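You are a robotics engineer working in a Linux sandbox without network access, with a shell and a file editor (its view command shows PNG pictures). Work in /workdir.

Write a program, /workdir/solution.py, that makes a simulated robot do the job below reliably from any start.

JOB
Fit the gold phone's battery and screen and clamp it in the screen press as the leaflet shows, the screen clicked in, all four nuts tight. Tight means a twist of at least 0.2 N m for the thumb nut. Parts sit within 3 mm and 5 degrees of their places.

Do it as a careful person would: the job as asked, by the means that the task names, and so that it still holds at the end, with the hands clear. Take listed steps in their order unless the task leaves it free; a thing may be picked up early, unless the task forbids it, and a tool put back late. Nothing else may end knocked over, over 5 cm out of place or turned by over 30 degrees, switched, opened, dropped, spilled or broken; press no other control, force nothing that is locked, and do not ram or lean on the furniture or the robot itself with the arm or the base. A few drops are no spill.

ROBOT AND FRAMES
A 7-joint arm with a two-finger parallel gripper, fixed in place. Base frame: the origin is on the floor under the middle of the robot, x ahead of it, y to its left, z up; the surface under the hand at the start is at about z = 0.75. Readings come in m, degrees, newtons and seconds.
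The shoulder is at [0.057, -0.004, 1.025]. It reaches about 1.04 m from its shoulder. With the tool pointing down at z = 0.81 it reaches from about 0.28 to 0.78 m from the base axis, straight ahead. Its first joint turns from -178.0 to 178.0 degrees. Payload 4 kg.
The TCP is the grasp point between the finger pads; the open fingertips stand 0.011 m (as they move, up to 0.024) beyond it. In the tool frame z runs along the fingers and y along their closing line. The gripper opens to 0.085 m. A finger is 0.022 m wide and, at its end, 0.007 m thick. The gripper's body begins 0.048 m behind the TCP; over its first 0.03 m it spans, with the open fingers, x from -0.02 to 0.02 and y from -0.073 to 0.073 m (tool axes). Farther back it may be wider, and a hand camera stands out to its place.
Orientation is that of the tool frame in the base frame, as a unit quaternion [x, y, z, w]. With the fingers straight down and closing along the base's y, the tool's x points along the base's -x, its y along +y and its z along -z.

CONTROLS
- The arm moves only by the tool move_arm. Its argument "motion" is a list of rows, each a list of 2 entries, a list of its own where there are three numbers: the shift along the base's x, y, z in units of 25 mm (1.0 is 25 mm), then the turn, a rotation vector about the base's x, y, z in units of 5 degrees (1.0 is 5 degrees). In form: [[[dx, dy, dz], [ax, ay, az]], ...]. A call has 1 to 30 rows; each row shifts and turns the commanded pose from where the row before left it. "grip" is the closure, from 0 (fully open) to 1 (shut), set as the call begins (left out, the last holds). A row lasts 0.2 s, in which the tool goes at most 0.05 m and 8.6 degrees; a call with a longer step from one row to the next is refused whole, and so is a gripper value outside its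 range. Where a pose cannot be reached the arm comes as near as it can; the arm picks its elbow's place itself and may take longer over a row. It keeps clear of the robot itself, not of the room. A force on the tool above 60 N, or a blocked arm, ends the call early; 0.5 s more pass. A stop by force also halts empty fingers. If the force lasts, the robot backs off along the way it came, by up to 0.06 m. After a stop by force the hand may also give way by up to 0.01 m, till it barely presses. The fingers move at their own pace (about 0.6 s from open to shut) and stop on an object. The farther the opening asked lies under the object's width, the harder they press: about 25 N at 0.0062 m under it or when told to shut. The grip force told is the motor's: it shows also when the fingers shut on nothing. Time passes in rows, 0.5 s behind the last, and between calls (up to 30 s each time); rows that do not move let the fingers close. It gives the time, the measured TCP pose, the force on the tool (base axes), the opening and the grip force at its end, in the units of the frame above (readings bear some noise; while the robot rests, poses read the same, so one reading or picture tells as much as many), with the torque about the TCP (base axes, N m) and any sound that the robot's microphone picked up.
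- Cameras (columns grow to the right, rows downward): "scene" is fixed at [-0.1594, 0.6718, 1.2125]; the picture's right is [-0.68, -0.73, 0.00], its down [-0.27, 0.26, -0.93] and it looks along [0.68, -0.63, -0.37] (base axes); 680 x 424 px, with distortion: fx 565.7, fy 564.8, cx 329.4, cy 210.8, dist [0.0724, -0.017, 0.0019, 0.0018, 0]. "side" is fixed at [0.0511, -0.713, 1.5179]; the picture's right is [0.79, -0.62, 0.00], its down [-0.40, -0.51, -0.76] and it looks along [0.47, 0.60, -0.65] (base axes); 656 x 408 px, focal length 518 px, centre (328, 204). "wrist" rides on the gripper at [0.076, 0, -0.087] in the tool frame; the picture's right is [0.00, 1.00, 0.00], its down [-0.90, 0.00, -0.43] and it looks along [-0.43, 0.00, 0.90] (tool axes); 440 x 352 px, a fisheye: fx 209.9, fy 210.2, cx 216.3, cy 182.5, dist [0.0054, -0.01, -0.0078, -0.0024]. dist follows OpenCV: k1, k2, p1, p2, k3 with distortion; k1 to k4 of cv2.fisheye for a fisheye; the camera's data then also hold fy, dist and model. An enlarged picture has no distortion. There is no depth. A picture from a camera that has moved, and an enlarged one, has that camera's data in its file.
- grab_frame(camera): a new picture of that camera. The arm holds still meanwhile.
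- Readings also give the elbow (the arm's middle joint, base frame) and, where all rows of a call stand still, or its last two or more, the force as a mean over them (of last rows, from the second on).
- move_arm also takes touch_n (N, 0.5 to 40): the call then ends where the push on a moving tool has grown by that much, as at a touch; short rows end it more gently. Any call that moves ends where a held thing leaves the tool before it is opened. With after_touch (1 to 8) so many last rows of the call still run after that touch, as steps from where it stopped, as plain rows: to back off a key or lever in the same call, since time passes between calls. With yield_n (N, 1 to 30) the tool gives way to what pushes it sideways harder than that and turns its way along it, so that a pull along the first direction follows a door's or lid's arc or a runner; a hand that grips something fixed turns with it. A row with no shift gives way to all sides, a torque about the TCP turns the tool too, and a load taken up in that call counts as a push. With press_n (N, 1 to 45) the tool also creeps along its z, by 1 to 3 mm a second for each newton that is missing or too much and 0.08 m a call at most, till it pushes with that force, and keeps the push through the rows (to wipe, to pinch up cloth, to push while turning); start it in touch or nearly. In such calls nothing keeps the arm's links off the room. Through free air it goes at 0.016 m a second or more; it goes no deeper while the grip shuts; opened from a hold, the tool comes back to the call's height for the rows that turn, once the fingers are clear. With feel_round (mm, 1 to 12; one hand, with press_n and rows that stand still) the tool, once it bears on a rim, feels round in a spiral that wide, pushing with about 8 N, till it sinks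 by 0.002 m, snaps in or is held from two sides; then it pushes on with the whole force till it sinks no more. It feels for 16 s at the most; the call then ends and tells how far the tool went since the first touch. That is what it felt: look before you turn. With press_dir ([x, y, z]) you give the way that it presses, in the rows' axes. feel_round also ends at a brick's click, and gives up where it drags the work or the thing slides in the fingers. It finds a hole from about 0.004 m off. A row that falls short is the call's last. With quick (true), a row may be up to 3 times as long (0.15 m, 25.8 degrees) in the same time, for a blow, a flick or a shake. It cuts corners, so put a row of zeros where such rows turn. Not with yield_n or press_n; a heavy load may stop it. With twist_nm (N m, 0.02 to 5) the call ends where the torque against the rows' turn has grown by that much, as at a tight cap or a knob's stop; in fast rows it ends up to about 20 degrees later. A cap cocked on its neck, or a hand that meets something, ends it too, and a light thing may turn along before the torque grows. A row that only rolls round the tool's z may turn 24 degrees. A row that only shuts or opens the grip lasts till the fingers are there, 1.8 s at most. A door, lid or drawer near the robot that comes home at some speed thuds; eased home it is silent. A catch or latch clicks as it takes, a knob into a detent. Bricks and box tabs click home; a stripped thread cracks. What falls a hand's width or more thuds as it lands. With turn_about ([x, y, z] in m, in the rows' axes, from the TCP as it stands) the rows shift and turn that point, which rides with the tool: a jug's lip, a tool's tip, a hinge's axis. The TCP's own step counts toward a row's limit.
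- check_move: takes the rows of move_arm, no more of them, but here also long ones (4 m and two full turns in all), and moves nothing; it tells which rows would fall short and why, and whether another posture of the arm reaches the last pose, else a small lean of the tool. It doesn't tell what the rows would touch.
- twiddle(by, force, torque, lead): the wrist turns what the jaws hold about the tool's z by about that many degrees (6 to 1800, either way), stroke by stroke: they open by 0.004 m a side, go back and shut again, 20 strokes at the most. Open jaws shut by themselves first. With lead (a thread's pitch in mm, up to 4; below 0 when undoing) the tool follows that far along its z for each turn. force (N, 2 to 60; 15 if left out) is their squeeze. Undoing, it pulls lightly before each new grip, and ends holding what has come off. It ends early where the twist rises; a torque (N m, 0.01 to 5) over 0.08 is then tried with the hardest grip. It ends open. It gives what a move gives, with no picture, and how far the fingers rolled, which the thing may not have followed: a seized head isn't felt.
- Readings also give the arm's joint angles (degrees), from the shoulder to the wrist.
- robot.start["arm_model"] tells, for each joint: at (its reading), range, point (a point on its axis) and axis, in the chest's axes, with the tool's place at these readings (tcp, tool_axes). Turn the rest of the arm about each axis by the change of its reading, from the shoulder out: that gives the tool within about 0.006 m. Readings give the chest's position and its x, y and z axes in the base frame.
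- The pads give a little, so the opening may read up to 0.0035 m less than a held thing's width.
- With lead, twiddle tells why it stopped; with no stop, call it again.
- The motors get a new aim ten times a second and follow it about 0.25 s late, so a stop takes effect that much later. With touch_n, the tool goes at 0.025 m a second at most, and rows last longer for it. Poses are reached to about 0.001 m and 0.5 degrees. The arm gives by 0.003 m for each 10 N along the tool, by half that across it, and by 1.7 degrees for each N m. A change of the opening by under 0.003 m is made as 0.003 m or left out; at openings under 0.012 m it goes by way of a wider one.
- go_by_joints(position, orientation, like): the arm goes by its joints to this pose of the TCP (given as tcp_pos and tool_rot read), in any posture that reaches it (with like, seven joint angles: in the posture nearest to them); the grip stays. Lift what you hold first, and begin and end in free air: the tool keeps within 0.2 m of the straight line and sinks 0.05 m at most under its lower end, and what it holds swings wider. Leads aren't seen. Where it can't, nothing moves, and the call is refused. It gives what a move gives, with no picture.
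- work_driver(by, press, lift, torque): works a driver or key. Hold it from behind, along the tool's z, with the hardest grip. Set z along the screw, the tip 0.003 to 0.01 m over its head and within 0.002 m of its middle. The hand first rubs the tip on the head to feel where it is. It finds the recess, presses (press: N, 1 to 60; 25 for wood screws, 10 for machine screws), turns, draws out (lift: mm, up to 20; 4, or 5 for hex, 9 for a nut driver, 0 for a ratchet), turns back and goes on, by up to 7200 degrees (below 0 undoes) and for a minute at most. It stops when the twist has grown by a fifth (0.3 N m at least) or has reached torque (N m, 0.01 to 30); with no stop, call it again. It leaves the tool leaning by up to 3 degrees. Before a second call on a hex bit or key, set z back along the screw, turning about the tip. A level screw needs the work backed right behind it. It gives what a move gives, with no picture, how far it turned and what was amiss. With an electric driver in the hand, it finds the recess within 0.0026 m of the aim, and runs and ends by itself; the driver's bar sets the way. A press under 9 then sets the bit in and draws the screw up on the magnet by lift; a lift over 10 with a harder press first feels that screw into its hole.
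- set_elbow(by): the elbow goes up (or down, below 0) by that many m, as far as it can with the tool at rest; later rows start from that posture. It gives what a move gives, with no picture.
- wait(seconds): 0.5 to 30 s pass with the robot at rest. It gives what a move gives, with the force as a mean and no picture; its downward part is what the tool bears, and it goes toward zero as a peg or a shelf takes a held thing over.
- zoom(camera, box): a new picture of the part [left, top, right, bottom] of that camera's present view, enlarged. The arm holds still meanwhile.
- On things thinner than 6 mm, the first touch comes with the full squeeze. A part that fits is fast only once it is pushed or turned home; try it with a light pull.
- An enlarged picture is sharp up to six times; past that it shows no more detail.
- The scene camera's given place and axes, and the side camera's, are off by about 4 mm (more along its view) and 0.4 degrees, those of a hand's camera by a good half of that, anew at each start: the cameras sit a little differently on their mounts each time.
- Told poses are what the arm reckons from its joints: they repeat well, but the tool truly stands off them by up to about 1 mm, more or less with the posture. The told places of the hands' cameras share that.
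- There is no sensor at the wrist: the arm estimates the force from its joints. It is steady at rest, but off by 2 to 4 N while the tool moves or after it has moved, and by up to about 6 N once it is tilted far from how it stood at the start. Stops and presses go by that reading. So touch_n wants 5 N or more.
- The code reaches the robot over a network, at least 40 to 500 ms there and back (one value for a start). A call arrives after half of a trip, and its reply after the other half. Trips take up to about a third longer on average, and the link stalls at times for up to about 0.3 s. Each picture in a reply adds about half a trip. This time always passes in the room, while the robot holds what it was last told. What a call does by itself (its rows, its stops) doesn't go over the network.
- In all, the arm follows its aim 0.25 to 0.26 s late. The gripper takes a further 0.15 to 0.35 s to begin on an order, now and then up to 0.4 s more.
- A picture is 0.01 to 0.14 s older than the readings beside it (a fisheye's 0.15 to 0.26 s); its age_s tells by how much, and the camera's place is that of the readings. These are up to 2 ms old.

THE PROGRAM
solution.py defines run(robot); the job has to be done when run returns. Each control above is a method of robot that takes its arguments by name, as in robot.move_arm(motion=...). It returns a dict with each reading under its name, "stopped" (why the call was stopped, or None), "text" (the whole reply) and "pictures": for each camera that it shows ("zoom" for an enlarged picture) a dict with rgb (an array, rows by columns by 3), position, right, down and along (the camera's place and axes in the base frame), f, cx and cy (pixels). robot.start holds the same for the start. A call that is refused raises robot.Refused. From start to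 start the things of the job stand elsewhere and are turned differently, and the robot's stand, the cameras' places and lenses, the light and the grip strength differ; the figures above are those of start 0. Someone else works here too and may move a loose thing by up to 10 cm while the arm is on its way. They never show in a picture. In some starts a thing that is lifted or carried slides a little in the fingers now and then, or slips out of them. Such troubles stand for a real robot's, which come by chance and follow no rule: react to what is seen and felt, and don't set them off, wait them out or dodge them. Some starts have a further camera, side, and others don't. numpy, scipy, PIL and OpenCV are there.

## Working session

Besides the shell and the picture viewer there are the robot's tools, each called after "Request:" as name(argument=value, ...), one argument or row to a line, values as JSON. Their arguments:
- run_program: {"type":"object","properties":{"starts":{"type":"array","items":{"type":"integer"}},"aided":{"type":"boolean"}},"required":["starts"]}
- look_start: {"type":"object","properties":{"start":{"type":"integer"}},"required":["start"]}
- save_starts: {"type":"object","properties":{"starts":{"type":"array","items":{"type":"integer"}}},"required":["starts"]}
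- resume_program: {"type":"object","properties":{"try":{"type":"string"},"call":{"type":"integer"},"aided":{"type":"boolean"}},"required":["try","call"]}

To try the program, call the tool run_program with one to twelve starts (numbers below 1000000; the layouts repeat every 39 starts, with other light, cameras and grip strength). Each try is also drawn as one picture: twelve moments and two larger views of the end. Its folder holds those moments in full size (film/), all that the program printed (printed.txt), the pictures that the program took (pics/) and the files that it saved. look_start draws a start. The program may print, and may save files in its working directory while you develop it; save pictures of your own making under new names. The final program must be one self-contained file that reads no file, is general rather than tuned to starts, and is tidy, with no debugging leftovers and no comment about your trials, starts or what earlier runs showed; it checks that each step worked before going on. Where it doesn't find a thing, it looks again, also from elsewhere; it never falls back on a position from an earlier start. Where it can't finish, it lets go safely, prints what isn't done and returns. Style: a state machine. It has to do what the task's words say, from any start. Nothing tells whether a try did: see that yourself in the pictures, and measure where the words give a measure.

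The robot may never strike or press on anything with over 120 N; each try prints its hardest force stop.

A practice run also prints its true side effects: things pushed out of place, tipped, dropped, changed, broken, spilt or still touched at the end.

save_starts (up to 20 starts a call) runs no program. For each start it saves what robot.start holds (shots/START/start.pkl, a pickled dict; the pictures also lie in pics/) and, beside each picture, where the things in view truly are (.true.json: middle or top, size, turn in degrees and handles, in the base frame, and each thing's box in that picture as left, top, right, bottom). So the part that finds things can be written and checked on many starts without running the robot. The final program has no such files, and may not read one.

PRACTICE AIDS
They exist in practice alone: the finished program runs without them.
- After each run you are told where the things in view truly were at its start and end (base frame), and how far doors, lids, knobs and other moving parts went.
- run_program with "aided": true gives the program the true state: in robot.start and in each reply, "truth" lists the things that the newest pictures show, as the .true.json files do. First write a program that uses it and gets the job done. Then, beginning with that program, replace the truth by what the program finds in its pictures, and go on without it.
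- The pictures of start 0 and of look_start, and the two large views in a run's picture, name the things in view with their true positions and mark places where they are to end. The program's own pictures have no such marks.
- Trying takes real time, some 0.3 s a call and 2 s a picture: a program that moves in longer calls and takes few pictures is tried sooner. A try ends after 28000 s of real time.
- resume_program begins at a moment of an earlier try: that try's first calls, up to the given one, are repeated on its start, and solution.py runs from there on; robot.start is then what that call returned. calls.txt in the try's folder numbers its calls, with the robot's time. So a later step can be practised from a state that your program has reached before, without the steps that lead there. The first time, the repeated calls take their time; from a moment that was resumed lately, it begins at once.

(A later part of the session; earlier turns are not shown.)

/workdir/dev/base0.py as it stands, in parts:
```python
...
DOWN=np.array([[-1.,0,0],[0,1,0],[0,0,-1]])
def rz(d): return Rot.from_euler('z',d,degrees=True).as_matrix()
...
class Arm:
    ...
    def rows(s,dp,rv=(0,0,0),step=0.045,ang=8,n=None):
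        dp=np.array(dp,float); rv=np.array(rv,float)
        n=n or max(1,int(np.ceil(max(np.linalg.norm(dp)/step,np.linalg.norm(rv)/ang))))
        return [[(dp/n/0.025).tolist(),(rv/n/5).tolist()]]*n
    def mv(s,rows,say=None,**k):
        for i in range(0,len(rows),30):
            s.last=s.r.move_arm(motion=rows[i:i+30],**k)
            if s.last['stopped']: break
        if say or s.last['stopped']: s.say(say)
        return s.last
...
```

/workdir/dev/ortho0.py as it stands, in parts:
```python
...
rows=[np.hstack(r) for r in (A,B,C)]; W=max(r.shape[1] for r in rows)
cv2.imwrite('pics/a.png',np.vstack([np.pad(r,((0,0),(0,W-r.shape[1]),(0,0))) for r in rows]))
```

Request:
run_program(
  starts=[0,1,4],
  aided=true,
)

```text
start 0: the program ran to its end; ended at 117 s after 106 calls; force stops 0; side effects: none; picture: runs/005_start0/film.png
truly, at the start (base frame, m): corner stop middle [0.489, 0.321, 0.765], turned 130.0 degrees; corner stop middle [0.417, -0.015, 0.762], turned 16.0 degrees; corner stop middle [0.683, 0.056, 0.762], turned -142.0 degrees; corner stop middle [0.475, 0.016, 0.762], turned -90.0 degrees; silicone pad middle [0.506, 0.185, 0.763], turned -90.0 degrees; phone body middle [0.594, 0.185, 0.765], turned -90.0 degrees; slim battery middle [0.676, 0.185, 0.763], turned -90.0 degrees; rubber cushion middle [0.522, -0.23, 0.764], turned -90.0 degrees; pressure plate middle [0.61, -0.23, 0.765], turned -90.0 degrees; clamp bar middle [0.406, -0.353, 0.759], turned -134.0 degrees; clamp bar middle [0.712, -0.385, 0.758], turned -129.0 degrees; phone screen middle [0.436, -0.23, 0.762], turned -90.0 degrees; thumb nut middle [0.579, 0.341, 0.758], turned -51.0 degrees; thumb nut middle [0.476, -0.074, 0.758], turned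 59.0 degrees; thumb nut middle [0.379, 0.318, 0.758], turned 15.0 degrees; thumb nut middle [0.65, 0.256, 0.761], turned 176.0 degrees
truly, at the end (base frame, m): corner stop middle [0.489, 0.321, 0.765], turned 130.0 degrees; corner stop middle [0.417, -0.015, 0.762], turned 16.0 degrees; corner stop middle [0.683, 0.056, 0.762], turned -142.0 degrees; corner stop middle [0.475, 0.016, 0.762], turned -90.0 degrees; silicone pad middle [0.506, 0.185, 0.763], turned -90.0 degrees; phone body middle [0.594, 0.185, 0.765], turned -90.0 degrees; slim battery middle [0.676, 0.185, 0.763], turned -90.0 degrees; rubber cushion middle [0.522, -0.23, 0.764], turned -90.0 degrees; pressure plate middle [0.61, -0.23, 0.765], turned -90.0 degrees; clamp bar middle [0.406, -0.353, 0.759], turned -134.0 degrees; clamp bar middle [0.712, -0.385, 0.758], turned -129.0 degrees; phone screen middle [0.436, -0.23, 0.762], turned -90.0 degrees; thumb nut middle [0.579, 0.341, 0.758], turned -51.0 degrees; thumb nut middle [0.476, -0.074, 0.758], turned 59.0 degrees; thumb nut middle [0.379, 0.318, 0.758], turned 15.0 degrees; thumb nut middle [0.65, 0.256, 0.761], turned 176.0 degrees
elbow 2.6 [0.4568, 0.0539, 1.037] [0. 0. 0.] F [-1.0, -2.5, 0.6] T [0.25, -0.14, 0.0] gap 0.0851 0.1 ['out of reach, approached as far as the arm can: row 1']
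clock: 2.6
tcp_pos: [0.4568, 0.0539, 1.037]
tool_rot: [0.0, 1.0, 0.0, 0.0]
wrist_force: [-1.0, -2.5, 0.6]
wrist_torque: [0.25, -0.14, 0.0]
finger_gap: 0.0851
gripper_force: 0.1
joint angles: [-2.7, 14.2, -13.1, 92.3, 3.3, 73.9, 169.0]
elbow: [0.1609, -0.0102, 1.4329]
out of reach, approached as far as the arm can: row 1
chest position: [-0.0001, -0.0001, 1.0247]
chest axes: [[1.0, 0.0, 0.0], [0.0, 1.0, 0.0], [0.0, 0.0, 1.0]]
press [13.9, 27.6, 25.1, 98.2, -13.5, 57.2, 16.2]
press [1.3, 34.7, 12.1, 87.7, -8.0, 58.6, 62.8]
press [-6.6, 38.0, 0.0, 80.8, 0.2, 61.1, 106.3]
press [-11.7, 41.7, -12.4, 75.1, 8.9, 64.4, 143.4]
press [1.7, 34.7, 12.9, 88.0, -8.7, 58.5, 63.6]
press [23.1, 37.9, 38.0, 89.0, -25.3, 62.3, -28.7]
press [28.5, 44.6, 50.2, 83.1, -35.3, 68.7, -73.5]
press [28.9, 50.8, 59.8, 77.8, -43.5, 75.4, -113.4]
press [17.0, 39.0, 40.1, 81.0, -48.4, 81.7, -58.2]
press [38.8, 48.5, 60.6, 83.5, -17.6, 64.1, -73.6]
press [-8.5, 21.2, -4.5, 128.6, -5.3, 5.4, 9.9]
press [-28.8, 32.3, -20.8, 95.1, -15.8, 60.4, 19.4]
press [8.7, 28.7, 0.4, 98.5, 28.5, 59.9, -24.5]
press [-39.1, 33.4, -38.5, 99.5, 31.3, 31.1, 76.4]
press [-15.6, 21.2, -18.0, 83.6, 6.8, 76.3, -2.9]
press [-13.7, 35.4, -16.4, 94.7, 12.3, 51.6, -7.5]
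press [-33.6, 44.5, -54.0, 89.7, 38.6, 66.0, -28.9]
press [-21.4, 40.4, -37.5, 86.4, 26.5, 62.2, -82.0]
silicone pad [1.0, 31.6, -36.5, 106.0, 23.6, 50.5, -49.0]
silicone pad [8.9, 36.3, -18.4, 93.4, 13.4, 52.6, -92.0]
phone body [0.6, 39.7, -35.2, 90.3, 25.9, 58.0, -43.6]
phone body [7.6, 45.7, -18.8, 74.1, 14.8, 62.6, -87.7]
slim battery [2.3, 48.2, -33.2, 72.7, 26.6, 66.4, -37.3]
slim battery [8.5, 56.7, -18.6, 50.8, 15.9, 74.6, -83.3]
pressure plate [-46.2, 43.4, -35.8, 83.4, 27.1, 61.6, 4.7]
pressure plate [-32.5, 51.1, -19.4, 62.9, 15.7, 68.6, -45.7]
rubber cushion [-56.2, 35.8, -38.6, 99.8, 27.0, 53.7, 6.6]
rubber cushion [-39.6, 41.4, -20.8, 83.7, 15.8, 57.9, -44.7]
phone screen [-66.5, 28.4, -39.7, 113.2, 24.7, 46.9, 12.9]
phone screen [-46.6, 33.3, -21.0, 99.9, 14.9, 49.3, -40.8]
133.03688263893127

start 1: the program ran to its end; ended at 148 s after 106 calls; force stops 0; side effects: none; picture: runs/005_start1/film.png
truly, at the start (base frame, m): corner stop middle [0.49, 0.227, 0.765], turned 0.0 degrees; corner stop middle [0.444, 0.02, 0.762], turned -25.0 degrees; corner stop middle [0.621, -0.055, 0.762], turned 43.0 degrees; corner stop middle [0.344, 0.092, 0.765], turned -101.0 degrees; silicone pad middle [0.456, 0.135, 0.763], turned -90.0 degrees; phone body middle [0.544, 0.135, 0.765], turned -90.0 degrees; slim battery middle [0.626, 0.135, 0.763], turned -90.0 degrees; rubber cushion middle [0.472, -0.28, 0.764], turned -90.0 degrees; pressure plate middle [0.56, -0.28, 0.765], turned -90.0 degrees; clamp bar middle [0.408, -0.078, 0.756], turned 161.0 degrees; clamp bar middle [0.623, -0.401, 0.759], turned -111.0 degrees; phone screen middle [0.386, -0.28, 0.762], turned -90.0 degrees; thumb nut middle [0.575, 0.237, 0.761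], turned 114.0 degrees; thumb nut middle [0.347, 0.022, 0.758], turned 164.0 degrees; thumb nut middle [0.615, 0.018, 0.758], turned -150.0 degrees; thumb nut middle [0.539, 0.039, 0.758], turned -171.0 degrees
truly, at the end (base frame, m): corner stop middle [0.49, 0.227, 0.765], turned 0.0 degrees; corner stop middle [0.444, 0.02, 0.762], turned -25.0 degrees; corner stop middle [0.621, -0.055, 0.762], turned 43.0 degrees; corner stop middle [0.344, 0.092, 0.765], turned -101.0 degrees; silicone pad middle [0.456, 0.135, 0.763], turned -90.0 degrees; phone body middle [0.544, 0.135, 0.765], turned -90.0 degrees; slim battery middle [0.626, 0.135, 0.763], turned -90.0 degrees; rubber cushion middle [0.472, -0.28, 0.764], turned -90.0 degrees; pressure plate middle [0.56, -0.28, 0.765], turned -90.0 degrees; clamp bar middle [0.408, -0.078, 0.756], turned 161.0 degrees; clamp bar middle [0.623, -0.401, 0.759], turned -111.0 degrees; phone screen middle [0.386, -0.28, 0.762], turned -90.0 degrees; thumb nut middle [0.575, 0.237, 0.761], turned 114.0 degrees; thumb nut middle [0.347, 0.022, 0.758], turned 164.0 degrees; thumb nut middle [0.615, 0.018, 0.758], turned -150.0 degrees; thumb nut middle [0.539, 0.039, 0.758], turned -171.0 degrees
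elbow 1.0 [0.4222, -0.1453, 1.1133] [0. 0. 0.] F [0.0, 0.0, 0.0] T [0.0, -0.02, 0.01] gap 0.0853 0.0 ['out of reach, approached as far as the arm can: row 1']
clock: 1.0
tcp_pos: [0.4222, -0.1453, 1.1133]
tool_rot: [0.0, 1.0, 0.0, 0.0]
wrist_force: [0.0, 0.0, 0.0]
wrist_torque: [0.0, -0.02, 0.01]
finger_gap: 0.0853
gripper_force: 0.0
joint angles: [3.4, 10.9, 32.2, 83.2, -5.8, 87.5, -151.5]
elbow: [0.1429, -0.001, 1.4368]
out of reach, approached as far as the arm can: row 1
chest position: [0.0, -0.0, 1.0249]
chest axes: [[1.0, 0.0, 0.0], [0.0, 1.0, 0.0], [0.0, 0.0, 1.0]]
press [-15.9, 22.2, -6.4, 105.2, 2.8, 52.9, 8.1]
press [-24.8, 31.1, -17.6, 96.0, 11.0, 54.4, 53.4]
press [-31.5, 36.8, -29.8, 89.3, 20.4, 59.1, 95.9]
press [-34.7, 42.6, -42.0, 84.8, 30.3, 64.2, 132.1]
press [-25.3, 31.3, -18.4, 95.9, 11.3, 54.7, 53.0]
press [-1.0, 28.7, 7.7, 98.3, -4.7, 53.4, -39.4]
press [8.7, 32.8, 20.9, 92.5, -13.0, 57.3, -83.8]
press [13.4, 37.2, 32.4, 88.2, -21.7, 60.8, -120.5]
press [-5.7, 30.1, 10.2, 89.4, -31.4, 70.8, -62.0]
press [20.5, 32.8, 29.0, 94.6, 11.9, 54.8, -92.8]
press [-36.3, 19.3, -24.1, 135.4, 32.7, 2.7, -17.2]
press [-58.6, 39.2, -56.3, 100.8, 8.0, 59.3, 4.0]
press [-22.0, 27.2, -33.9, 107.7, 45.4, 62.8, -36.1]
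press [-62.3, 40.2, -64.0, 105.7, 54.2, 38.1, 63.4]
press [-46.4, 21.0, -49.6, 90.9, 16.0, 75.4, -4.9]
press [-36.6, 36.2, -40.3, 102.9, 29.2, 51.9, -17.1]
press [-47.7, 44.5, -64.2, 98.5, 43.8, 66.0, -29.3]
press [-35.8, 38.6, -48.0, 96.0, 32.1, 60.1, -82.7]
silicone pad [5.5, 21.2, -22.0, 118.7, 11.7, 42.2, -34.8]
silicone pad [13.1, 28.3, -5.4, 106.3, 3.8, 45.5, -80.8]
phone body [3.5, 29.7, -20.9, 103.5, 13.5, 49.3, -30.9]
phone body [11.1, 36.9, -4.4, 88.9, 3.1, 54.3, -76.0]
slim battery [2.8, 38.3, -20.6, 87.7, 15.2, 56.6, -28.0]
slim battery [10.1, 46.3, -3.6, 70.3, 2.7, 63.4, -73.8]
pressure plate [-46.2, 38.1, -20.7, 87.7, 14.9, 56.8, 21.5]
pressure plate [-32.7, 46.3, -4.9, 69.9, 3.5, 63.9, -32.3]
rubber cushion [-54.0, 30.3, -20.6, 102.5, 13.9, 49.3, 26.5]
rubber cushion [-38.0, 37.7, -4.8, 87.9, 3.4, 54.8, -27.6]
phone screen [-65.4, 24.4, -22.8, 113.8, 13.4, 44.3, 34.7]
phone screen [-45.1, 30.4, -5.0, 102.5, 3.3, 47.2, -21.1]
156.5006594657898

start 4: the program ran to its end; ended at 118 s after 106 calls; force stops 0; side effects: none; picture: runs/005_start4/film.png
truly, at the start (base frame, m): corner stop middle [0.372, 0.265, 0.762], turned -76.0 degrees; corner stop middle [0.392, 0.015, 0.762], turned -10.0 degrees; corner stop middle [0.461, -0.147, 0.762], turned 122.0 degrees; corner stop middle [0.398, -0.125, 0.762], turned 152.0 degrees; silicone pad middle [0.506, 0.135, 0.763], turned -90.0 degrees; phone body middle [0.594, 0.135, 0.765], turned -90.0 degrees; slim battery middle [0.676, 0.135, 0.763], turned -90.0 degrees; rubber cushion middle [0.519, -0.285, 0.764], turned -91.0 degrees; pressure plate middle [0.607, -0.286, 0.765], turned -91.0 degrees; clamp bar middle [0.502, -0.42, 0.759], turned 27.0 degrees; clamp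 bar middle [0.678, -0.448, 0.758], turned 152.0 degrees; phone screen middle [0.433, -0.283, 0.762], turned -91.0 degrees; thumb nut middle [0.384, 0.168, 0.758], turned -59.0 degrees; thumb nut middle [0.437, -0.049, 0.758], turned 78.0 degrees; thumb nut middle [0.464, 0.272, 0.761], turned 74.0 degrees; thumb nut middle [0.708, 0.211, 0.761], turned -36.0 degrees
truly, at the end (base frame, m): corner stop middle [0.372, 0.265, 0.762], turned -76.0 degrees; corner stop middle [0.392, 0.015, 0.762], turned -10.0 degrees; corner stop middle [0.461, -0.147, 0.762], turned 122.0 degrees; corner stop middle [0.398, -0.125, 0.762], turned 152.0 degrees; silicone pad middle [0.506, 0.135, 0.763], turned -90.0 degrees; phone body middle [0.594, 0.135, 0.765], turned -90.0 degrees; slim battery middle [0.676, 0.135, 0.763], turned -90.0 degrees; rubber cushion middle [0.519, -0.285, 0.764], turned -91.0 degrees; pressure plate middle [0.607, -0.286, 0.765], turned -91.0 degrees; clamp bar middle [0.502, -0.42, 0.759], turned 27.0 degrees; clamp bar middle [0.678, -0.448, 0.758], turned 152.0 degrees; phone screen middle [0.433, -0.283, 0.762], turned -91.0 degrees; thumb nut middle [0.384, 0.168, 0.758], turned -59.0 degrees; thumb nut middle [0.437, -0.049, 0.758], turned 78.0 degrees; thumb nut middle [0.464, 0.272, 0.761], turned 74.0 degrees; thumb nut middle [0.708, 0.211, 0.761], turned -36.0 degrees
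elbow 1.8 [0.4883, -0.1804, 1.0611] [-0.   -0.11  0.11] F [-0.5, 0.6, -0.2] T [0.04, -0.04, 0.09] gap 0.0853 0.0 ['out of reach, approached as far as the arm can: row 1']
clock: 1.8
tcp_pos: [0.4883, -0.1804, 1.0611]
tool_rot: [-0.001, 1.0, 0.0, 0.001]
wrist_force: [-0.5, 0.6, -0.2]
wrist_torque: [0.04, -0.04, 0.09]
finger_gap: 0.0853
gripper_force: 0.0
joint angles: [-2.1, 22.7, 32.2, 77.9, -12.0, 82.6, -146.2]
elbow: [0.2249, -0.012, 1.412]
out of reach, approached as far as the arm can: row 1
chest position: [-0.0001, 0.0, 1.0248]
chest axes: [[1.0, 0.0, 0.0], [0.0, 1.0, 0.0], [0.0, 0.0, 1.0]]
press [-16.5, 27.7, -9.7, 96.3, 5.2, 56.2, 5.0]
press [-24.0, 37.5, -20.7, 85.2, 14.6, 60.1, 49.6]
press [-29.5, 43.4, -32.7, 77.9, 24.0, 65.5, 94.0]
press [-31.4, 49.1, -43.8, 72.9, 33.4, 70.8, 132.2]
press [-24.3, 37.4, -20.9, 85.4, 14.4, 59.8, 50.3]
press [-2.3, 34.3, 5.5, 87.9, -3.8, 58.2, -41.2]
press [5.5, 38.3, 17.1, 81.5, -11.8, 62.1, -86.1]
press [9.6, 42.5, 28.6, 76.2, -20.7, 66.3, -124.3]
press [-7.4, 35.7, 5.9, 78.7, -28.8, 73.3, -67.3]
press [17.5, 38.4, 27.4, 83.7, 9.6, 59.4, -90.6]
press [-30.9, 23.3, -21.7, 127.1, 26.2, 7.0, -12.9]
press [-47.9, 39.9, -45.4, 91.7, 3.1, 62.2, 7.5]
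press [-12.6, 30.5, -21.9, 98.5, 40.7, 63.3, -29.2]
press [-52.9, 41.5, -55.7, 96.3, 47.7, 39.4, 69.5]
press [-34.7, 25.2, -38.5, 82.0, 15.7, 78.0, -4.0]
press [-29.1, 39.2, -32.2, 93.0, 24.2, 55.1, -11.5]
press [-41.3, 47.7, -59.6, 88.3, 42.9, 69.3, -26.1]
press [-30.6, 43.2, -45.3, 85.5, 32.5, 65.1, -80.5]
silicone pad [10.6, 25.0, -12.7, 110.6, 7.9, 45.2, -27.9]
silicone pad [17.7, 32.8, 4.2, 97.3, -3.1, 50.0, -71.6]
phone body [7.8, 33.7, -12.9, 94.3, 8.7, 52.9, -24.1]
phone body [15.0, 42.3, 4.1, 77.9, -3.2, 60.0, -70.5]
slim battery [7.3, 42.8, -12.3, 76.6, 9.6, 61.6, -20.5]
slim battery [12.3, 52.9, 3.3, 56.1, -3.0, 70.9, -69.3]
pressure plate [-38.4, 42.2, -12.6, 77.5, 9.4, 61.4, 24.3]
pressure plate [-26.9, 52.1, 3.4, 57.4, -2.5, 70.6, -30.0]
rubber cushion [-45.3, 33.8, -13.3, 94.4, 9.5, 52.8, 28.0]
rubber cushion [-31.3, 42.2, 3.1, 78.4, -3.0, 59.6, -24.5]
phone screen [-54.0, 26.9, -14.2, 107.9, 8.9, 46.0, 34.8]
phone screen [-36.1, 34.2, 2.9, 94.9, -2.2, 51.0, -20.2]
138.13721656799316
```

```bash
cd /workdir; ls runs runs/005_start0; head -36 runs/005_start0/printed.txt | cut -c1-200
```

```text
runs:
002_start0
003_start0
004_start0
005_start0
005_start1
005_start4

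runs/005_start0:
calls.txt
film
film.png
log.pkl
pics
printed.txt
solution.py
elbow 2.6 [0.4568, 0.0539, 1.037] [0. 0. 0.] F [-1.0, -2.5, 0.6] T [0.25, -0.14, 0.0] gap 0.0851 0.1 ['out of reach, approached as far as the arm can: row 1']
clock: 2.6
tcp_pos: [0.4568, 0.0539, 1.037]
tool_rot: [0.0, 1.0, 0.0, 0.0]
wrist_force: [-1.0, -2.5, 0.6]
wrist_torque: [0.25, -0.14, 0.0]
finger_gap: 0.0851
gripper_force: 0.1
joint angles: [-2.7, 14.2, -13.1, 92.3, 3.3, 73.9, 169.0]
elbow: [0.1609, -0.0102, 1.4329]
out of reach, approached as far as the arm can: row 1
chest position: [-0.0001, -0.0001, 1.0247]
chest axes: [[1.0, 0.0, 0.0], [0.0, 1.0, 0.0], [0.0, 0.0, 1.0]]
press [13.9, 27.6, 25.1, 98.2, -13.5, 57.2, 16.2]
press [1.3, 34.7, 12.1, 87.7, -8.0, 58.6, 62.8]
press [-6.6, 38.0, 0.0, 80.8, 0.2, 61.1, 106.3]
press [-11.7, 41.7, -12.4, 75.1, 8.9, 64.4, 143.4]
press [1.7, 34.7, 12.9, 88.0, -8.7, 58.5, 63.6]
press [23.1, 37.9, 38.0, 89.0, -25.3, 62.3, -28.7]
press [28.5, 44.6, 50.2, 83.1, -35.3, 68.7, -73.5]
press [28.9, 50.8, 59.8, 77.8, -43.5, 75.4, -113.4]
press [17.0, 39.0, 40.1, 81.0, -48.4, 81.7, -58.2]
press [38.8, 48.5, 60.6, 83.5, -17.6, 64.1, -73.6]
press [-8.5, 21.2, -4.5, 128.6, -5.3, 5.4, 9.9]
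press [-28.8, 32.3, -20.8, 95.1, -15.8, 60.4, 19.4]
press [8.7, 28.7, 0.4, 98.5, 28.5, 59.9, -24.5]
press [-39.1, 33.4, -38.5, 99.5, 31.3, 31.1, 76.4]
press [-15.6, 21.2, -18.0, 83.6, 6.8, 76.3, -2.9]
press [-13.7, 35.4, -16.4, 94.7, 12.3, 51.6, -7.5]
press [-33.6, 44.5, -54.0, 89.7, 38.6, 66.0, -28.9]
press [-21.4, 40.4, -37.5, 86.4, 26.5, 62.2, -82.0]
silicone pad [1.0, 31.6, -36.5, 106.0, 23.6, 50.5, -49.0]
silicone pad [8.9, 36.3, -18.4, 93.4, 13.4, 52.6, -92.0]
phone body [0.6, 39.7, -35.2, 90.3, 25.9, 58.0, -43.6]
phone body [7.6, 45.7, -18.8, 74.1, 14.8, 62.6, -87.7]
slim battery [2.3, 48.2, -33.2, 72.7, 26.6, 66.4, -37.3]
```

```bash
cd /workdir; mkdir -p src; cat > src/p1_core.py <<'E'
"""Fits a phone's battery and screen and clamps the phone in the screen press.

Lengths are in mm, angles in degrees, and a pose is a 4 x 4 matrix.
"""
import itertools

import cv2
import numpy as np
from scipy import ndimage
from scipy.optimize import least_squares
from scipy.spatial.transform import Rotation


class Trouble(Exception):
    """A step did not go as planned and may be tried again."""


# ---------------------------------------------------------------- geometry

UP = np.array([0.0, 0.0, 1.0])
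TABLE_Z = 750.0
MAT_Z = TABLE_Z + 3.0


def norm(v):
    return float(np.linalg.norm(v))


def unit(v):
    v = np.asarray(v, float)
    return v / np.maximum(np.linalg.norm(v, axis=-1, keepdims=True), 1e-9)


def wrap(angle):
    return (angle + 180.0) % 360.0 - 180.0


def bearing(v):
    return float(np.degrees(np.arctan2(v[1], v[0])))


def angle_between(a, b):
    return float(np.degrees(np.arccos(np.clip(unit(a) @ unit(b), -1, 1))))


def shift(x=0.0, y=0.0, z=0.0):
    pose = np.eye(4)
    pose[:3, 3] = x, y, z
    return pose


def turn(x=0.0, y=0.0, z=0.0):
    """The pose of a rotation vector."""
    pose = np.eye(4)
    pose[:3, :3] = cv2.Rodrigues(np.radians([x, y, z]))[0]
    return pose


def turn_vector(pose):
    return Rotation.from_matrix(pose[:3, :3]).as_rotvec(degrees=True)


def swing(a, b):
    """The shortest rotation vector that takes direction a to direction b."""
    return unit(np.cross(a, b)) * angle_between(a, b)


def level_pose(x, y, z, yaw):
    return shift(x, y, z) @ turn(z=yaw)


def inverse(pose):
    return np.linalg.inv(pose)


def apply(pose, points):
    return np.asarray(points, float) @ pose[:3, :3].T + pose[:3, 3]


def nudged(pose, step):
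    """A pose shifted and turned in its own axes."""
    return pose @ shift(*step[:3]) @ turn(*step[3:])


def turned_about(pose, point, vector):
    return shift(*point) @ turn(*vector) @ shift(*-np.asarray(point)) @ pose


def placed(pose, point):
    """The same orientation at another point."""
    return shift(*(point - pose[:3, 3])) @ pose


def tilt_of(pose):
    return angle_between(pose[:3, 2], UP)


def grid(xs, ys, z=0.0):
    """Points of a level plane; rows follow y and columns follow x."""
    x, y = np.meshgrid(xs, ys)
    return np.stack([x, y, np.full(x.shape, float(z))], -1)


def span(half, step):
    count = int(round(half / step))
    return np.arange(-count, count + 1) * float(step)


def peak_offset(before, peak, after):
    """Where a parabola through three samples peaks, from the middle one."""
    return 0.5 * (before - after) / np.minimum(before - 2 * peak + after, -1e-9)


# ---------------------------------------------------------------- pictures

class Picture:
    """One picture with its camera. For the hand camera, also the hand's pose and opening."""

    def __init__(self, data, mount=np.eye(4), tool=None, gap=None):
        self.rgb = np.asarray(data["rgb"], np.float32)
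        self.told = shift(*np.asarray(data["position"]) * 1000.0)
        axes = np.array([data["right"], data["down"], data["along"]]).T
        self.told[:3, :3] = Rotation.from_matrix(axes).as_matrix()
        self.focal = np.array([data["f"], data.get("fy", data["f"])], float)
        self.centre = np.array([data["cx"], data["cy"]]) - 0.5
        self.fisheye = data.get("model") == "fisheye"
        self.dist = np.asarray(data.get("dist", np.zeros(5)), float)
        self.tool, self.gap = tool, gap
        self.set_mount(mount)

    def set_mount(self, mount):
        """Applies the offset between the told camera and the true one."""
        self.camera = self.told @ mount
        self.to_camera = inverse(self.camera)
        self.eye = self.camera[:3, 3]

    def pixels_of(self, local):
        """Pixels of points that are given in the camera's axes."""
        if self.fisheye:
            radius = np.maximum(np.hypot(local[..., 0], local[..., 1]), 1e-9)
            theta = np.minimum(np.arctan2(radius, local[..., 2]), 1.4)
            bent = theta * np.polyval([*self.dist[3::-1], 1.0], theta ** 2)
            plane = local[..., :2] * (bent / radius)[..., None]
        else:
            plane = np.clip(local[..., :2] / np.maximum(local[..., 2:], 1.0), -9, 9)
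            if self.dist.any():
                square = np.minimum((plane ** 2).sum(-1, keepdims=True), 1.0)
                plane = plane * (1 + self.dist[0] * square + self.dist[1] * square ** 2)
        return plane * self.focal + self.centre

    def project(self, points):
        return self.pixels_of(apply(self.to_camera, points))

    def contains(self, pixels, margin=2.0):
        size = np.array(self.rgb.shape[1::-1]) - 1
        inside = ((pixels >= margin) & (pixels <= size - margin)).all(-1)
        if self.fisheye:
            inside &= np.linalg.norm((pixels - self.centre) / self.focal, axis=-1) < 0.98
        return inside

    def sample(self, pixels, image=None):
        """Colours at a two-dimensional array of pixels."""
        pixels = pixels.astype(np.float32)
        return cv2.remap(self.rgb if image is None else image, pixels[..., 0], pixels[..., 1],
                         cv2.INTER_LINEAR, borderMode=cv2.BORDER_REPLICATE)

    def colours(self, points):
        return self.sample(self.project(points))
E
cat > dev/cal1.py <<'E'
import pickle,sys
exec(open('src/p1_core.py').read())
np.set_printoptions(precision=2,suppress=True,linewidth=200)
def symc(pic,T,c,half=7.,step=.2,r=4.2):
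    G=apply(T,grid(span(half,step)+c[0],span(half,step)+c[1],c[2])); uv=pic.project(G)
    if not pic.contains(uv).all(): return None
    g=pic.colours(G).mean(-1)
    if np.percentile(g,3)<0.25*np.median(g) and np.mean(g<0.3*np.percentile(g,90))>.05: return None
    g=cv2.GaussianBlur(g,(0,0),1.5)
    d=cv2.morphologyEx(g,cv2.MORPH_BLACKHAT,cv2.getStructuringElement(cv2.MORPH_ELLIPSE,(15,15)))
    s=cv2.GaussianBlur(d,(0,0),7); i,j=np.unravel_index(s.argmax(),s.shape); n=len(g)
    if min(i,j)<1 or max(i,j)>n-2: return None
    i=i+peak_offset(*s[i-1:i+2,j]) ; j=j+peak_offset(*s[int(round(i)),j-1:j+2])
    pats.append(cv2.drawMarker(cv2.resize(g,None,fx=2,fy=2),(int(2*j+1),int(2*i+1)),255,cv2.MARKER_CROSS,3))
    return pic.project(apply(T,[c[0]-half+j*step,c[1]-half+i*step,c[2]]))
pats=[]; sets=[]
for s in (0,1,4):
    L=pickle.load(open(f'runs/005_start{s}/log.pkl','rb')); obs=[]; M=[]
    for k,e in enumerate(L):
        tool=shift(*np.array(e['read']['tcp_pos'])*1000); tool[:3,:3]=Rotation.from_quat(e['read']['tool_rot']).as_matrix()
        p=Picture(e['pic']); m=inverse(tool)@p.told; M.append(np.r_[m[:3,3],turn_vector(m@turn(z=-90))])
        if e['tag']!='press': continue
        T=level_pose(*np.array(e['pt'])*1000,90)
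        for n,(a,b) in enumerate(itertools.product((-1,1),(-1,1))):
            uv=symc(p,T,(88.5*a,50.4*b,0))
            if uv is not None: obs.append((k,p,a,b,uv))
    print('cam in tool',np.mean(M,0),np.std(M,0))
    def res(x,mm=False):
        r=[]; Tp=nudged(T,[*x[6:9],0,0,x[9]])
        for k,p,a,b,uv in obs:
            p.set_mount(nudged(np.eye(4),x[:6])); P=apply(Tp,[(88.5+x[10])*a,(50.4+x[11])*b,0])
            e=uv-p.project(P)-x[12]
            J=np.array([p.project(P+d)-p.project(P) for d in np.eye(3)[:2]]).T
            r.append(np.linalg.solve(J,e))
        return np.concatenate(r)
    f=least_squares(res,np.zeros(13),loss='soft_l1',f_scale=.3); print(s,f.x,np.median(abs(f.fun)))
    R=f.fun.reshape(-1,2); ks=np.array([o[0] for o in obs])
    print(' '.join(f"{k}:{(ks==k).sum()}{np.median(R[ks==k],0)}~{np.median(abs(R[ks==k]-np.median(R[ks==k],0))):.2f}" for k in sorted(set(ks))))
pats=pats[::3][:60]; pats+=[pats[0]*0]*(-len(pats)%12)
cv2.imwrite('pics/a.png',np.vstack([np.hstack(pats[i:i+12]) for i in range(0,len(pats),12)]))
E
python3 dev/cal1.py
```

```text
cam in tool [ 76.11   0.25 -87.4    0.03 -25.5   -0.05] [0.43 0.51 0.23 0.05 0.04 0.04]
0 [-0.42 -1.97 -0.14  0.07 -0.13 -0.13  0.12  0.68  3.81  0.03 -0.62 -0.51  0.12] 0.07952670281191727
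0:4[ 0.16 -0.08]~0.03 1:4[-0.05 -0.1 ]~0.07 2:4[0.02 0.22]~0.07 3:4[ 0.03 -0.06]~0.01 4:4[-0.    0.04]~0.03 5:4[ 0.13 -0.02]~0.08 6:4[ 0.05 -0.02]~0.09 7:4[-0.03  0.04]~0.04 8:2[0.06 0.  ]~0.02 9:4[ 0.05 -0.02]~0.03 10:4[-0.   0.1]~0.09 11:4[-0.05  0.09]~0.04 12:4[ 0.03 -0.04]~0.06 13:4[-0.07 -0.02]~0.02 14:4[-0.06  0.03]~0.05 15:4[-0.22 -0.19]~0.15 16:4[ 0.03 -0.15]~0.05 17:4[-0.17  0.02]~0.04
cam in tool [ 76.01  -0.52 -87.46  -0.02 -25.5   -0.02] [0.53 0.54 0.21 0.05 0.05 0.06]
1 [ 1.52  1.4  -0.34  0.08 -0.01  0.13  1.02  1.19  3.4  -0.05 -0.45 -0.45  0.05] 0.09621511617586245
0:2[0.07 0.11]~0.08 1:2[-0.01 -0.09]~0.06 2:4[ 0.06 -0.06]~0.14 3:4[0.01 0.05]~0.04 4:2[-0.14 -0.06]~0.05 5:4[-0.02 -0.12]~0.06 6:4[ 0.01 -0.02]~0.08 7:4[ 0.08 -0.15]~0.09 8:2[ 0.17 -0.04]~0.06 9:4[-0.04 -0.  ]~0.04 10:4[-0.    0.03]~0.06 11:3[-0.19  0.1 ]~0.09 12:2[-0.19  0.09]~0.07 13:3[0.02 0.16]~0.03 14:2[-0.21 -0.07]~0.02 15:2[0.11 0.14]~0.07 16:3[ 0.11 -0.06]~0.02 17:4[-0.09  0.06]~0.03
cam in tool [ 75.41  -0.5  -87.59   0.04 -25.48  -0.04] [0.6  0.55 0.2  0.06 0.05 0.05]
4 [-0.21 -1.53 -5.25 -0.28  0.05 -0.02  1.79  1.44  3.98  0.06 -0.6  -0.54  0.19] 0.10879207739264486
0:1[0.05 0.04]~0.00 1:4[0.04 0.08]~0.10 2:4[-0.05  0.05]~0.08 3:4[-0.01  0.08]~0.04 4:4[-0.19 -0.18]~0.04 5:4[-0.03 -0.32]~0.11 6:4[-0.08  0.26]~0.11 7:4[0.09 0.03]~0.08 9:4[0.04 0.04]~0.03 10:3[0.11 0.13]~0.01 11:2[ 0.   -0.14]~0.06 12:2[-0.11  0.05]~0.13 13:4[-0.04 -0.02]~0.04 14:4[-0.15  0.07]~0.02 15:2[0.1  0.08]~0.16 16:2[ 0.49 -0.45]~0.47 17:4[0.06 0.04]~0.16[ WARN:0@5.055] global loadsave.cpp:1063 imwrite_ Unsupported depth image for selected encoder is fallbacked to CV_8U.
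```

View /workdir/pics/a.png

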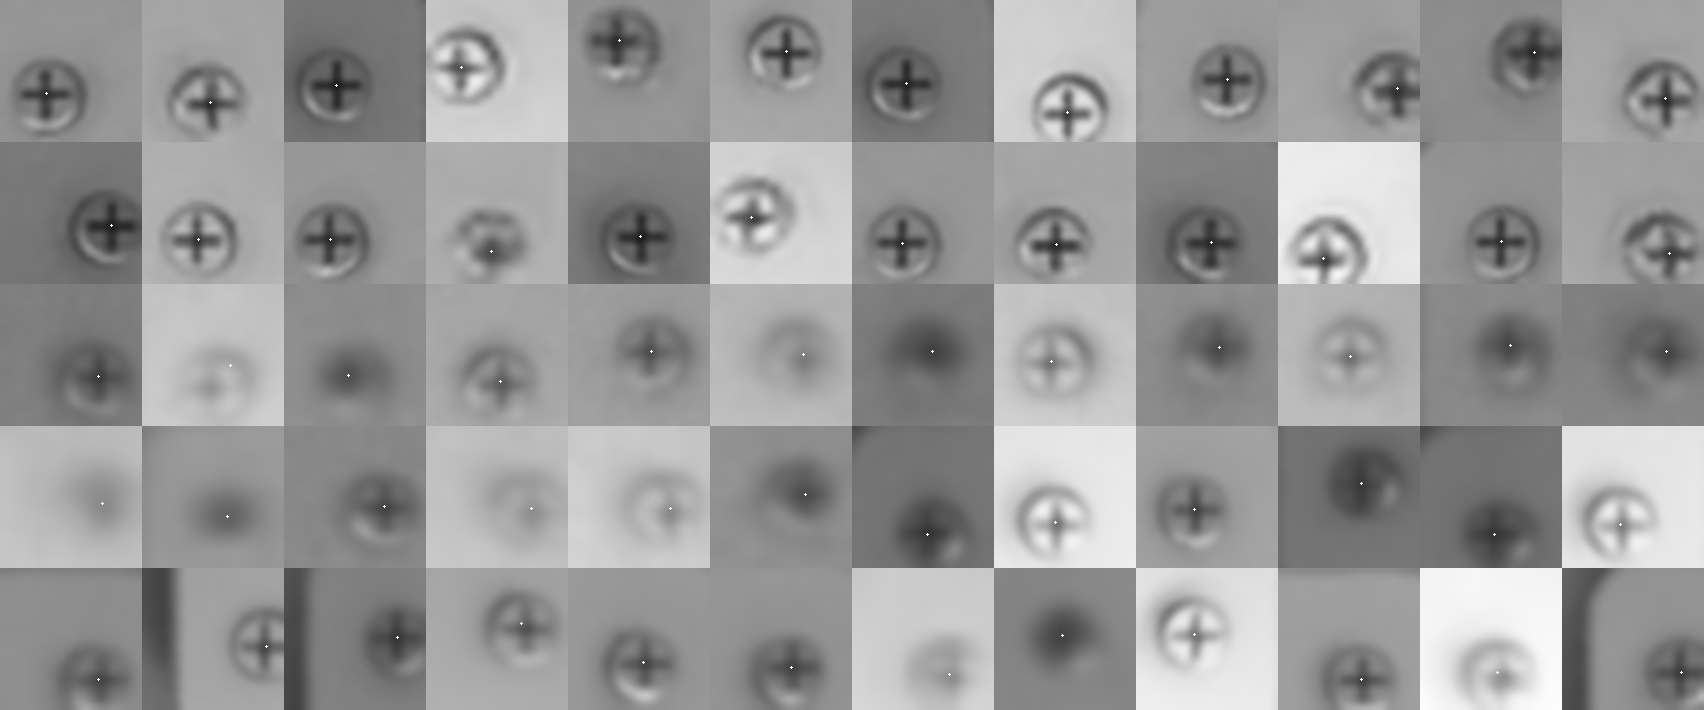

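```bash
cd /workdir; python3 - <<'E'
import pickle,sys
exec(open('src/p1_core.py').read())
np.set_printoptions(precision=2,suppress=True,linewidth=200)
for s in (0,1,4):
    L=pickle.load(open(f'runs/005_start{s}/log.pkl','rb')); A=[];b=[];F=[]
    am=pickle.load(open(f'shots/{s}/start.pkl','rb'))['arm_model']
    def fk(q):
        T=np.eye(4)
        for i in range(7): T=T@turned_about(np.eye(4),np.array(am['point'][i])*1000,unit(am['axis'][i])*(q[i]-am['at'][i]))
        return apply(T,np.array(am['tcp'])*1000)+[0,0,1024.7]
    for e in L:
        p=Picture(e['pic']); R=(p.told@turn(z=-90)@turn(y=25.5))[:3,:3]
        A.append(np.c_[R,np.eye(3)]); b.append(p.told[:3,3]-np.array(e['read']['tcp_pos'])*1000); F.append(p.told[:3,3]-fk(e['read']['joint angles']))
    for B in (b,F):
        x=np.linalg.lstsq(np.vstack(A),np.concatenate(B),rcond=None)[0]; r=(np.vstack(A)@x-np.concatenate(B)).reshape(-1,3)
        print(s,x,r.std(0),abs(r).max(0))
E
cat > dev/e4.py <<'E'
def run(robot):
    a=Arm(robot); Z=[[[0,0,0],[0,0,0]]]; f=open('o.txt','w'); cmd=a.p*1000
    def cam():
        k=robot.zoom(camera='wrist',box=[200,150,240,190])['pictures']['zoom']
        R=np.array([k['right'],k['down'],k['along']]).T@rz(-90)@Rot.from_euler('y',25.5,degrees=True).as_matrix()
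        p=k['position']*1000-R@[75.7,0,-87.5]
        print(np.round(cmd,1),np.round(p-cmd,2),np.round(a.p*1000-cmd,1),np.round(Rot.from_matrix(R@DOWN.T).as_euler('xyz',degrees=True),2),a.last['wrist_force'],file=f)
    cam()
    for d,rv in [((100,-50,-130),(0,0,-130)),((0,0,0),0),((.3,0,0),0),((.3,0,0),0),((.3,0,0),0),((-.3,0,0),0),((-.3,0,0),0),((0,.3,0),0),((0,.3,0),0),((0,-.3,0),0),((0,-.3,0),0),((0,0,.3),0),((0,0,-.3),0),((0,0,-20),0),((0,0,-20),0),((0,0,40),0),((0,0,0),(.3,0,0)),((0,0,0),(0,0,.3)),((0,200,0),0),((0,0,-40),0),((0,-400,0),0),((0,0,-20),0)]:
        a.mv(a.rows(np.array(d)/1000,rv or (0,0,0))+Z*2); cmd=cmd+d; cam()
    f.close()
E
cat dev/base0.py dev/e4.py > solution.py
```

```text
0 [ 75.66   0.08 -87.23   0.61  -0.47   0.19] [0.14 0.17 0.15] [0.35 0.51 0.41]
0 [ 75.71  -0.02 -87.52   0.6   -0.44   0.22] [0.33 0.39 0.33] [0.77 0.95 0.82]
1 [ 75.72  -0.   -87.11   0.68   0.56   0.37] [0.14 0.13 0.15] [0.27 0.32 0.28]
1 [ 75.76   0.06 -86.73   0.54   0.59   0.71] [0.28 0.34 0.29] [0.74 0.96 0.51]
4 [ 75.72   0.02 -87.18  -0.15   1.03   0.39] [0.13 0.15 0.14] [0.23 0.33 0.35]
4 [ 75.75   0.14 -87.16  -0.15   1.13   0.32] [0.32 0.34 0.3 ] [0.65 0.82 0.56]
```

Request:
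run_program(
  starts=[0],
)

```text
start 0: the program ran to its end; ended at 36 s after 45 calls; force stops 0; side effects: none; picture: runs/006_start0/film.png
truly, at the start (base frame, m): corner stop middle [0.489, 0.321, 0.765], turned 130.0 degrees; corner stop middle [0.417, -0.015, 0.762], turned 16.0 degrees; corner stop middle [0.683, 0.056, 0.762], turned -142.0 degrees; corner stop middle [0.475, 0.016, 0.762], turned -90.0 degrees; silicone pad middle [0.506, 0.185, 0.763], turned -90.0 degrees; phone body middle [0.594, 0.185, 0.765], turned -90.0 degrees; slim battery middle [0.676, 0.185, 0.763], turned -90.0 degrees; rubber cushion middle [0.522, -0.23, 0.764], turned -90.0 degrees; pressure plate middle [0.61, -0.23, 0.765], turned -90.0 degrees; clamp bar middle [0.406, -0.353, 0.759], turned -134.0 degrees; clamp bar middle [0.712, -0.385, 0.758], turned -129.0 degrees; phone screen middle [0.436, -0.23, 0.762], turned -90.0 degrees; thumb nut middle [0.579, 0.341, 0.758], turned -51.0 degrees; thumb nut middle [0.476, -0.074, 0.758], turned 59.0 degrees; thumb nut middle [0.379, 0.318, 0.758], turned 15.0 degrees; thumb nut middle [0.65, 0.256, 0.761], turned 176.0 degrees
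truly, at the end (base frame, m): corner stop middle [0.489, 0.321, 0.765], turned 130.0 degrees; corner stop middle [0.417, -0.015, 0.762], turned 16.0 degrees; corner stop middle [0.683, 0.056, 0.762], turned -142.0 degrees; corner stop middle [0.475, 0.016, 0.762], turned -90.0 degrees; silicone pad middle [0.506, 0.185, 0.763], turned -90.0 degrees; phone body middle [0.594, 0.185, 0.765], turned -90.0 degrees; slim battery middle [0.676, 0.185, 0.763], turned -90.0 degrees; rubber cushion middle [0.522, -0.23, 0.764], turned -90.0 degrees; pressure plate middle [0.61, -0.23, 0.765], turned -90.0 degrees; clamp bar middle [0.406, -0.353, 0.759], turned -134.0 degrees; clamp bar middle [0.712, -0.385, 0.758], turned -129.0 degrees; phone screen middle [0.436, -0.23, 0.762], turned -90.0 degrees; thumb nut middle [0.579, 0.341, 0.758], turned -51.0 degrees; thumb nut middle [0.476, -0.074, 0.758], turned 59.0 degrees; thumb nut middle [0.379, 0.318, 0.758], turned 15.0 degrees; thumb nut middle [0.65, 0.256, 0.761], turned 176.0 degrees
```

```bash
cd /workdir; cat runs/006_start0/o.txt; python3 - <<'E'
import pickle,numpy as np
from PIL import Image
L=pickle.load(open('runs/005_start1/log.pkl','rb'))
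ims=[L[i]['pic']['rgb'] for i in (0,15,18,19,20,23,24,26,27,28)]
Image.fromarray(np.vstack([np.hstack(ims[:5]),np.hstack(ims[5:])])).resize((1760,704)).save('pics/a.png')
E
```

```text
[ 456.8   53.9 1036.9] [ 0.34 -0.51  0.05] [0. 0. 0.] [0.04 0.04 0.02] [0.0, 0.0, 0.0]
[556.8   3.9 906.9] [0.67 0.09 0.98] [0.5 0.7 1.1] [-2.0000e-02  1.0000e-02 -1.3006e+02] [-0.8, -2.6, 0.6]
[556.8   3.9 906.9] [0.68 0.07 0.98] [0.4 0.6 1.1] [-2.0000e-02  1.0000e-02 -1.3004e+02] [-0.8, -2.5, 0.6]
[557.1   3.9 906.9] [0.38 0.08 0.88] [0.1 0.6 1. ] [-3.0000e-02  1.0000e-02 -1.3004e+02] [-0.7, -2.5, 0.6]
[557.4   3.9 906.9] [0.08 0.08 0.88] [-0.2  0.6  1. ] [-3.0000e-02  1.0000e-02 -1.3004e+02] [-0.8, -2.5, 0.6]
[557.7   3.9 906.9] [1.31 0.2  0.96] [0.6 0.6 1. ] [-2.0000e-02  3.0000e-02 -1.3004e+02] [-1.3, -2.0, 1.4]
[557.4   3.9 906.9] [1.72 0.19 1.06] [0.9 0.6 1.1] [-1.0000e-02  3.0000e-02 -1.3004e+02] [-1.3, -1.9, 1.5]
[557.1   3.9 906.9] [0.62 0.09 0.76] [-0.1  0.6  1. ] [-1.0000e-02  4.0000e-02 -1.3005e+02] [-0.9, -1.9, 0.7]
[557.1   4.2 906.9] [ 0.51 -0.19  0.76] [-0.1  0.3  1. ] [-2.0000e-02  3.0000e-02 -1.3005e+02] [-0.9, -1.9, 0.7]
[557.1   4.5 906.9] [1.27 0.23 0.86] [0.5 0.7 1. ] [-4.0000e-02  3.0000e-02 -1.3006e+02] [-0.2, -1.4, 0.1]
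[557.1   4.2 906.9] [1.27 0.52 0.96] [0.5 0.9 1.1] [-2.0000e-02  3.0000e-02 -1.3006e+02] [-0.2, -1.5, 0.0]
[557.1   3.9 906.9] [0.71 0.09 0.96] [-0.1  0.5  1.1] [-1.0000e-02  3.0000e-02 -1.3005e+02] [0.5, -1.5, 0.6]
[557.1   3.9 907.2] [0.71 0.09 0.66] [-0.1  0.5  0.7] [-2.0000e-02  3.0000e-02 -1.3004e+02] [0.4, -1.4, 0.7]
[557.1   3.9 906.9] [0.71 0.09 0.96] [-0.1  0.5  1. ] [-2.0000e-02  3.0000e-02 -1.3004e+02] [0.4, -1.4, 0.7]
[557.1   3.9 886.9] [ 0.67 -0.28  0.46] [0.2 0.2 0.6] [-4.0000e-02  3.0000e-02 -1.3005e+02] [-0.9, -0.4, -0.5]
[557.1   3.9 866.9] [0.58 0.2  0.88] [0.  0.7 0.9] [-3.0000e-02  2.0000e-02 -1.3004e+02] [-0.4, -0.9, 1.3]
[557.1   3.9 906.9] [0.56 0.01 1.03] [-0.1  0.6  1.2] [-0.0000e+00  6.0000e-02 -1.3004e+02] [0.1, -1.5, 0.9]
[557.1   3.9 906.9] [ 0.5  -0.09  0.75] [-0.1  0.5  0.9] [-3.0000e-02  4.0000e-02 -1.3005e+02] [0.1, -1.5, 0.9]
[557.1   3.9 906.9] [ 0.5  -0.09  0.85] [-0.1  0.5  1. ] [-2.0000e-02  4.0000e-02 -1.3005e+02] [0.1, -1.6, 0.9]
[557.1 203.9 906.9] [0.83 0.01 0.74] [0.  0.7 1.1] [-7.0000e-02  1.2000e-01 -1.2976e+02] [-0.1, -0.4, -0.8]
[557.1 203.9 866.9] [ 0.95 -0.27  1.12] [0.2 0.3 1. ] [-6.0000e-02  1.4000e-01 -1.2976e+02] [0.1, -2.1, 0.7]
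[ 557.1 -196.1  866.9] [0.96 0.04 0.82] [0.5 0.5 1.1] [  -0.18    0.21 -129.77] [0.5, -1.9, 0.5]
[ 557.1 -196.1  846.9] [0.74 0.83 0.64] [0.2 1.5 0.8] [  -0.19    0.2  -129.77] [-0.7, -3.3, -0.4]
```

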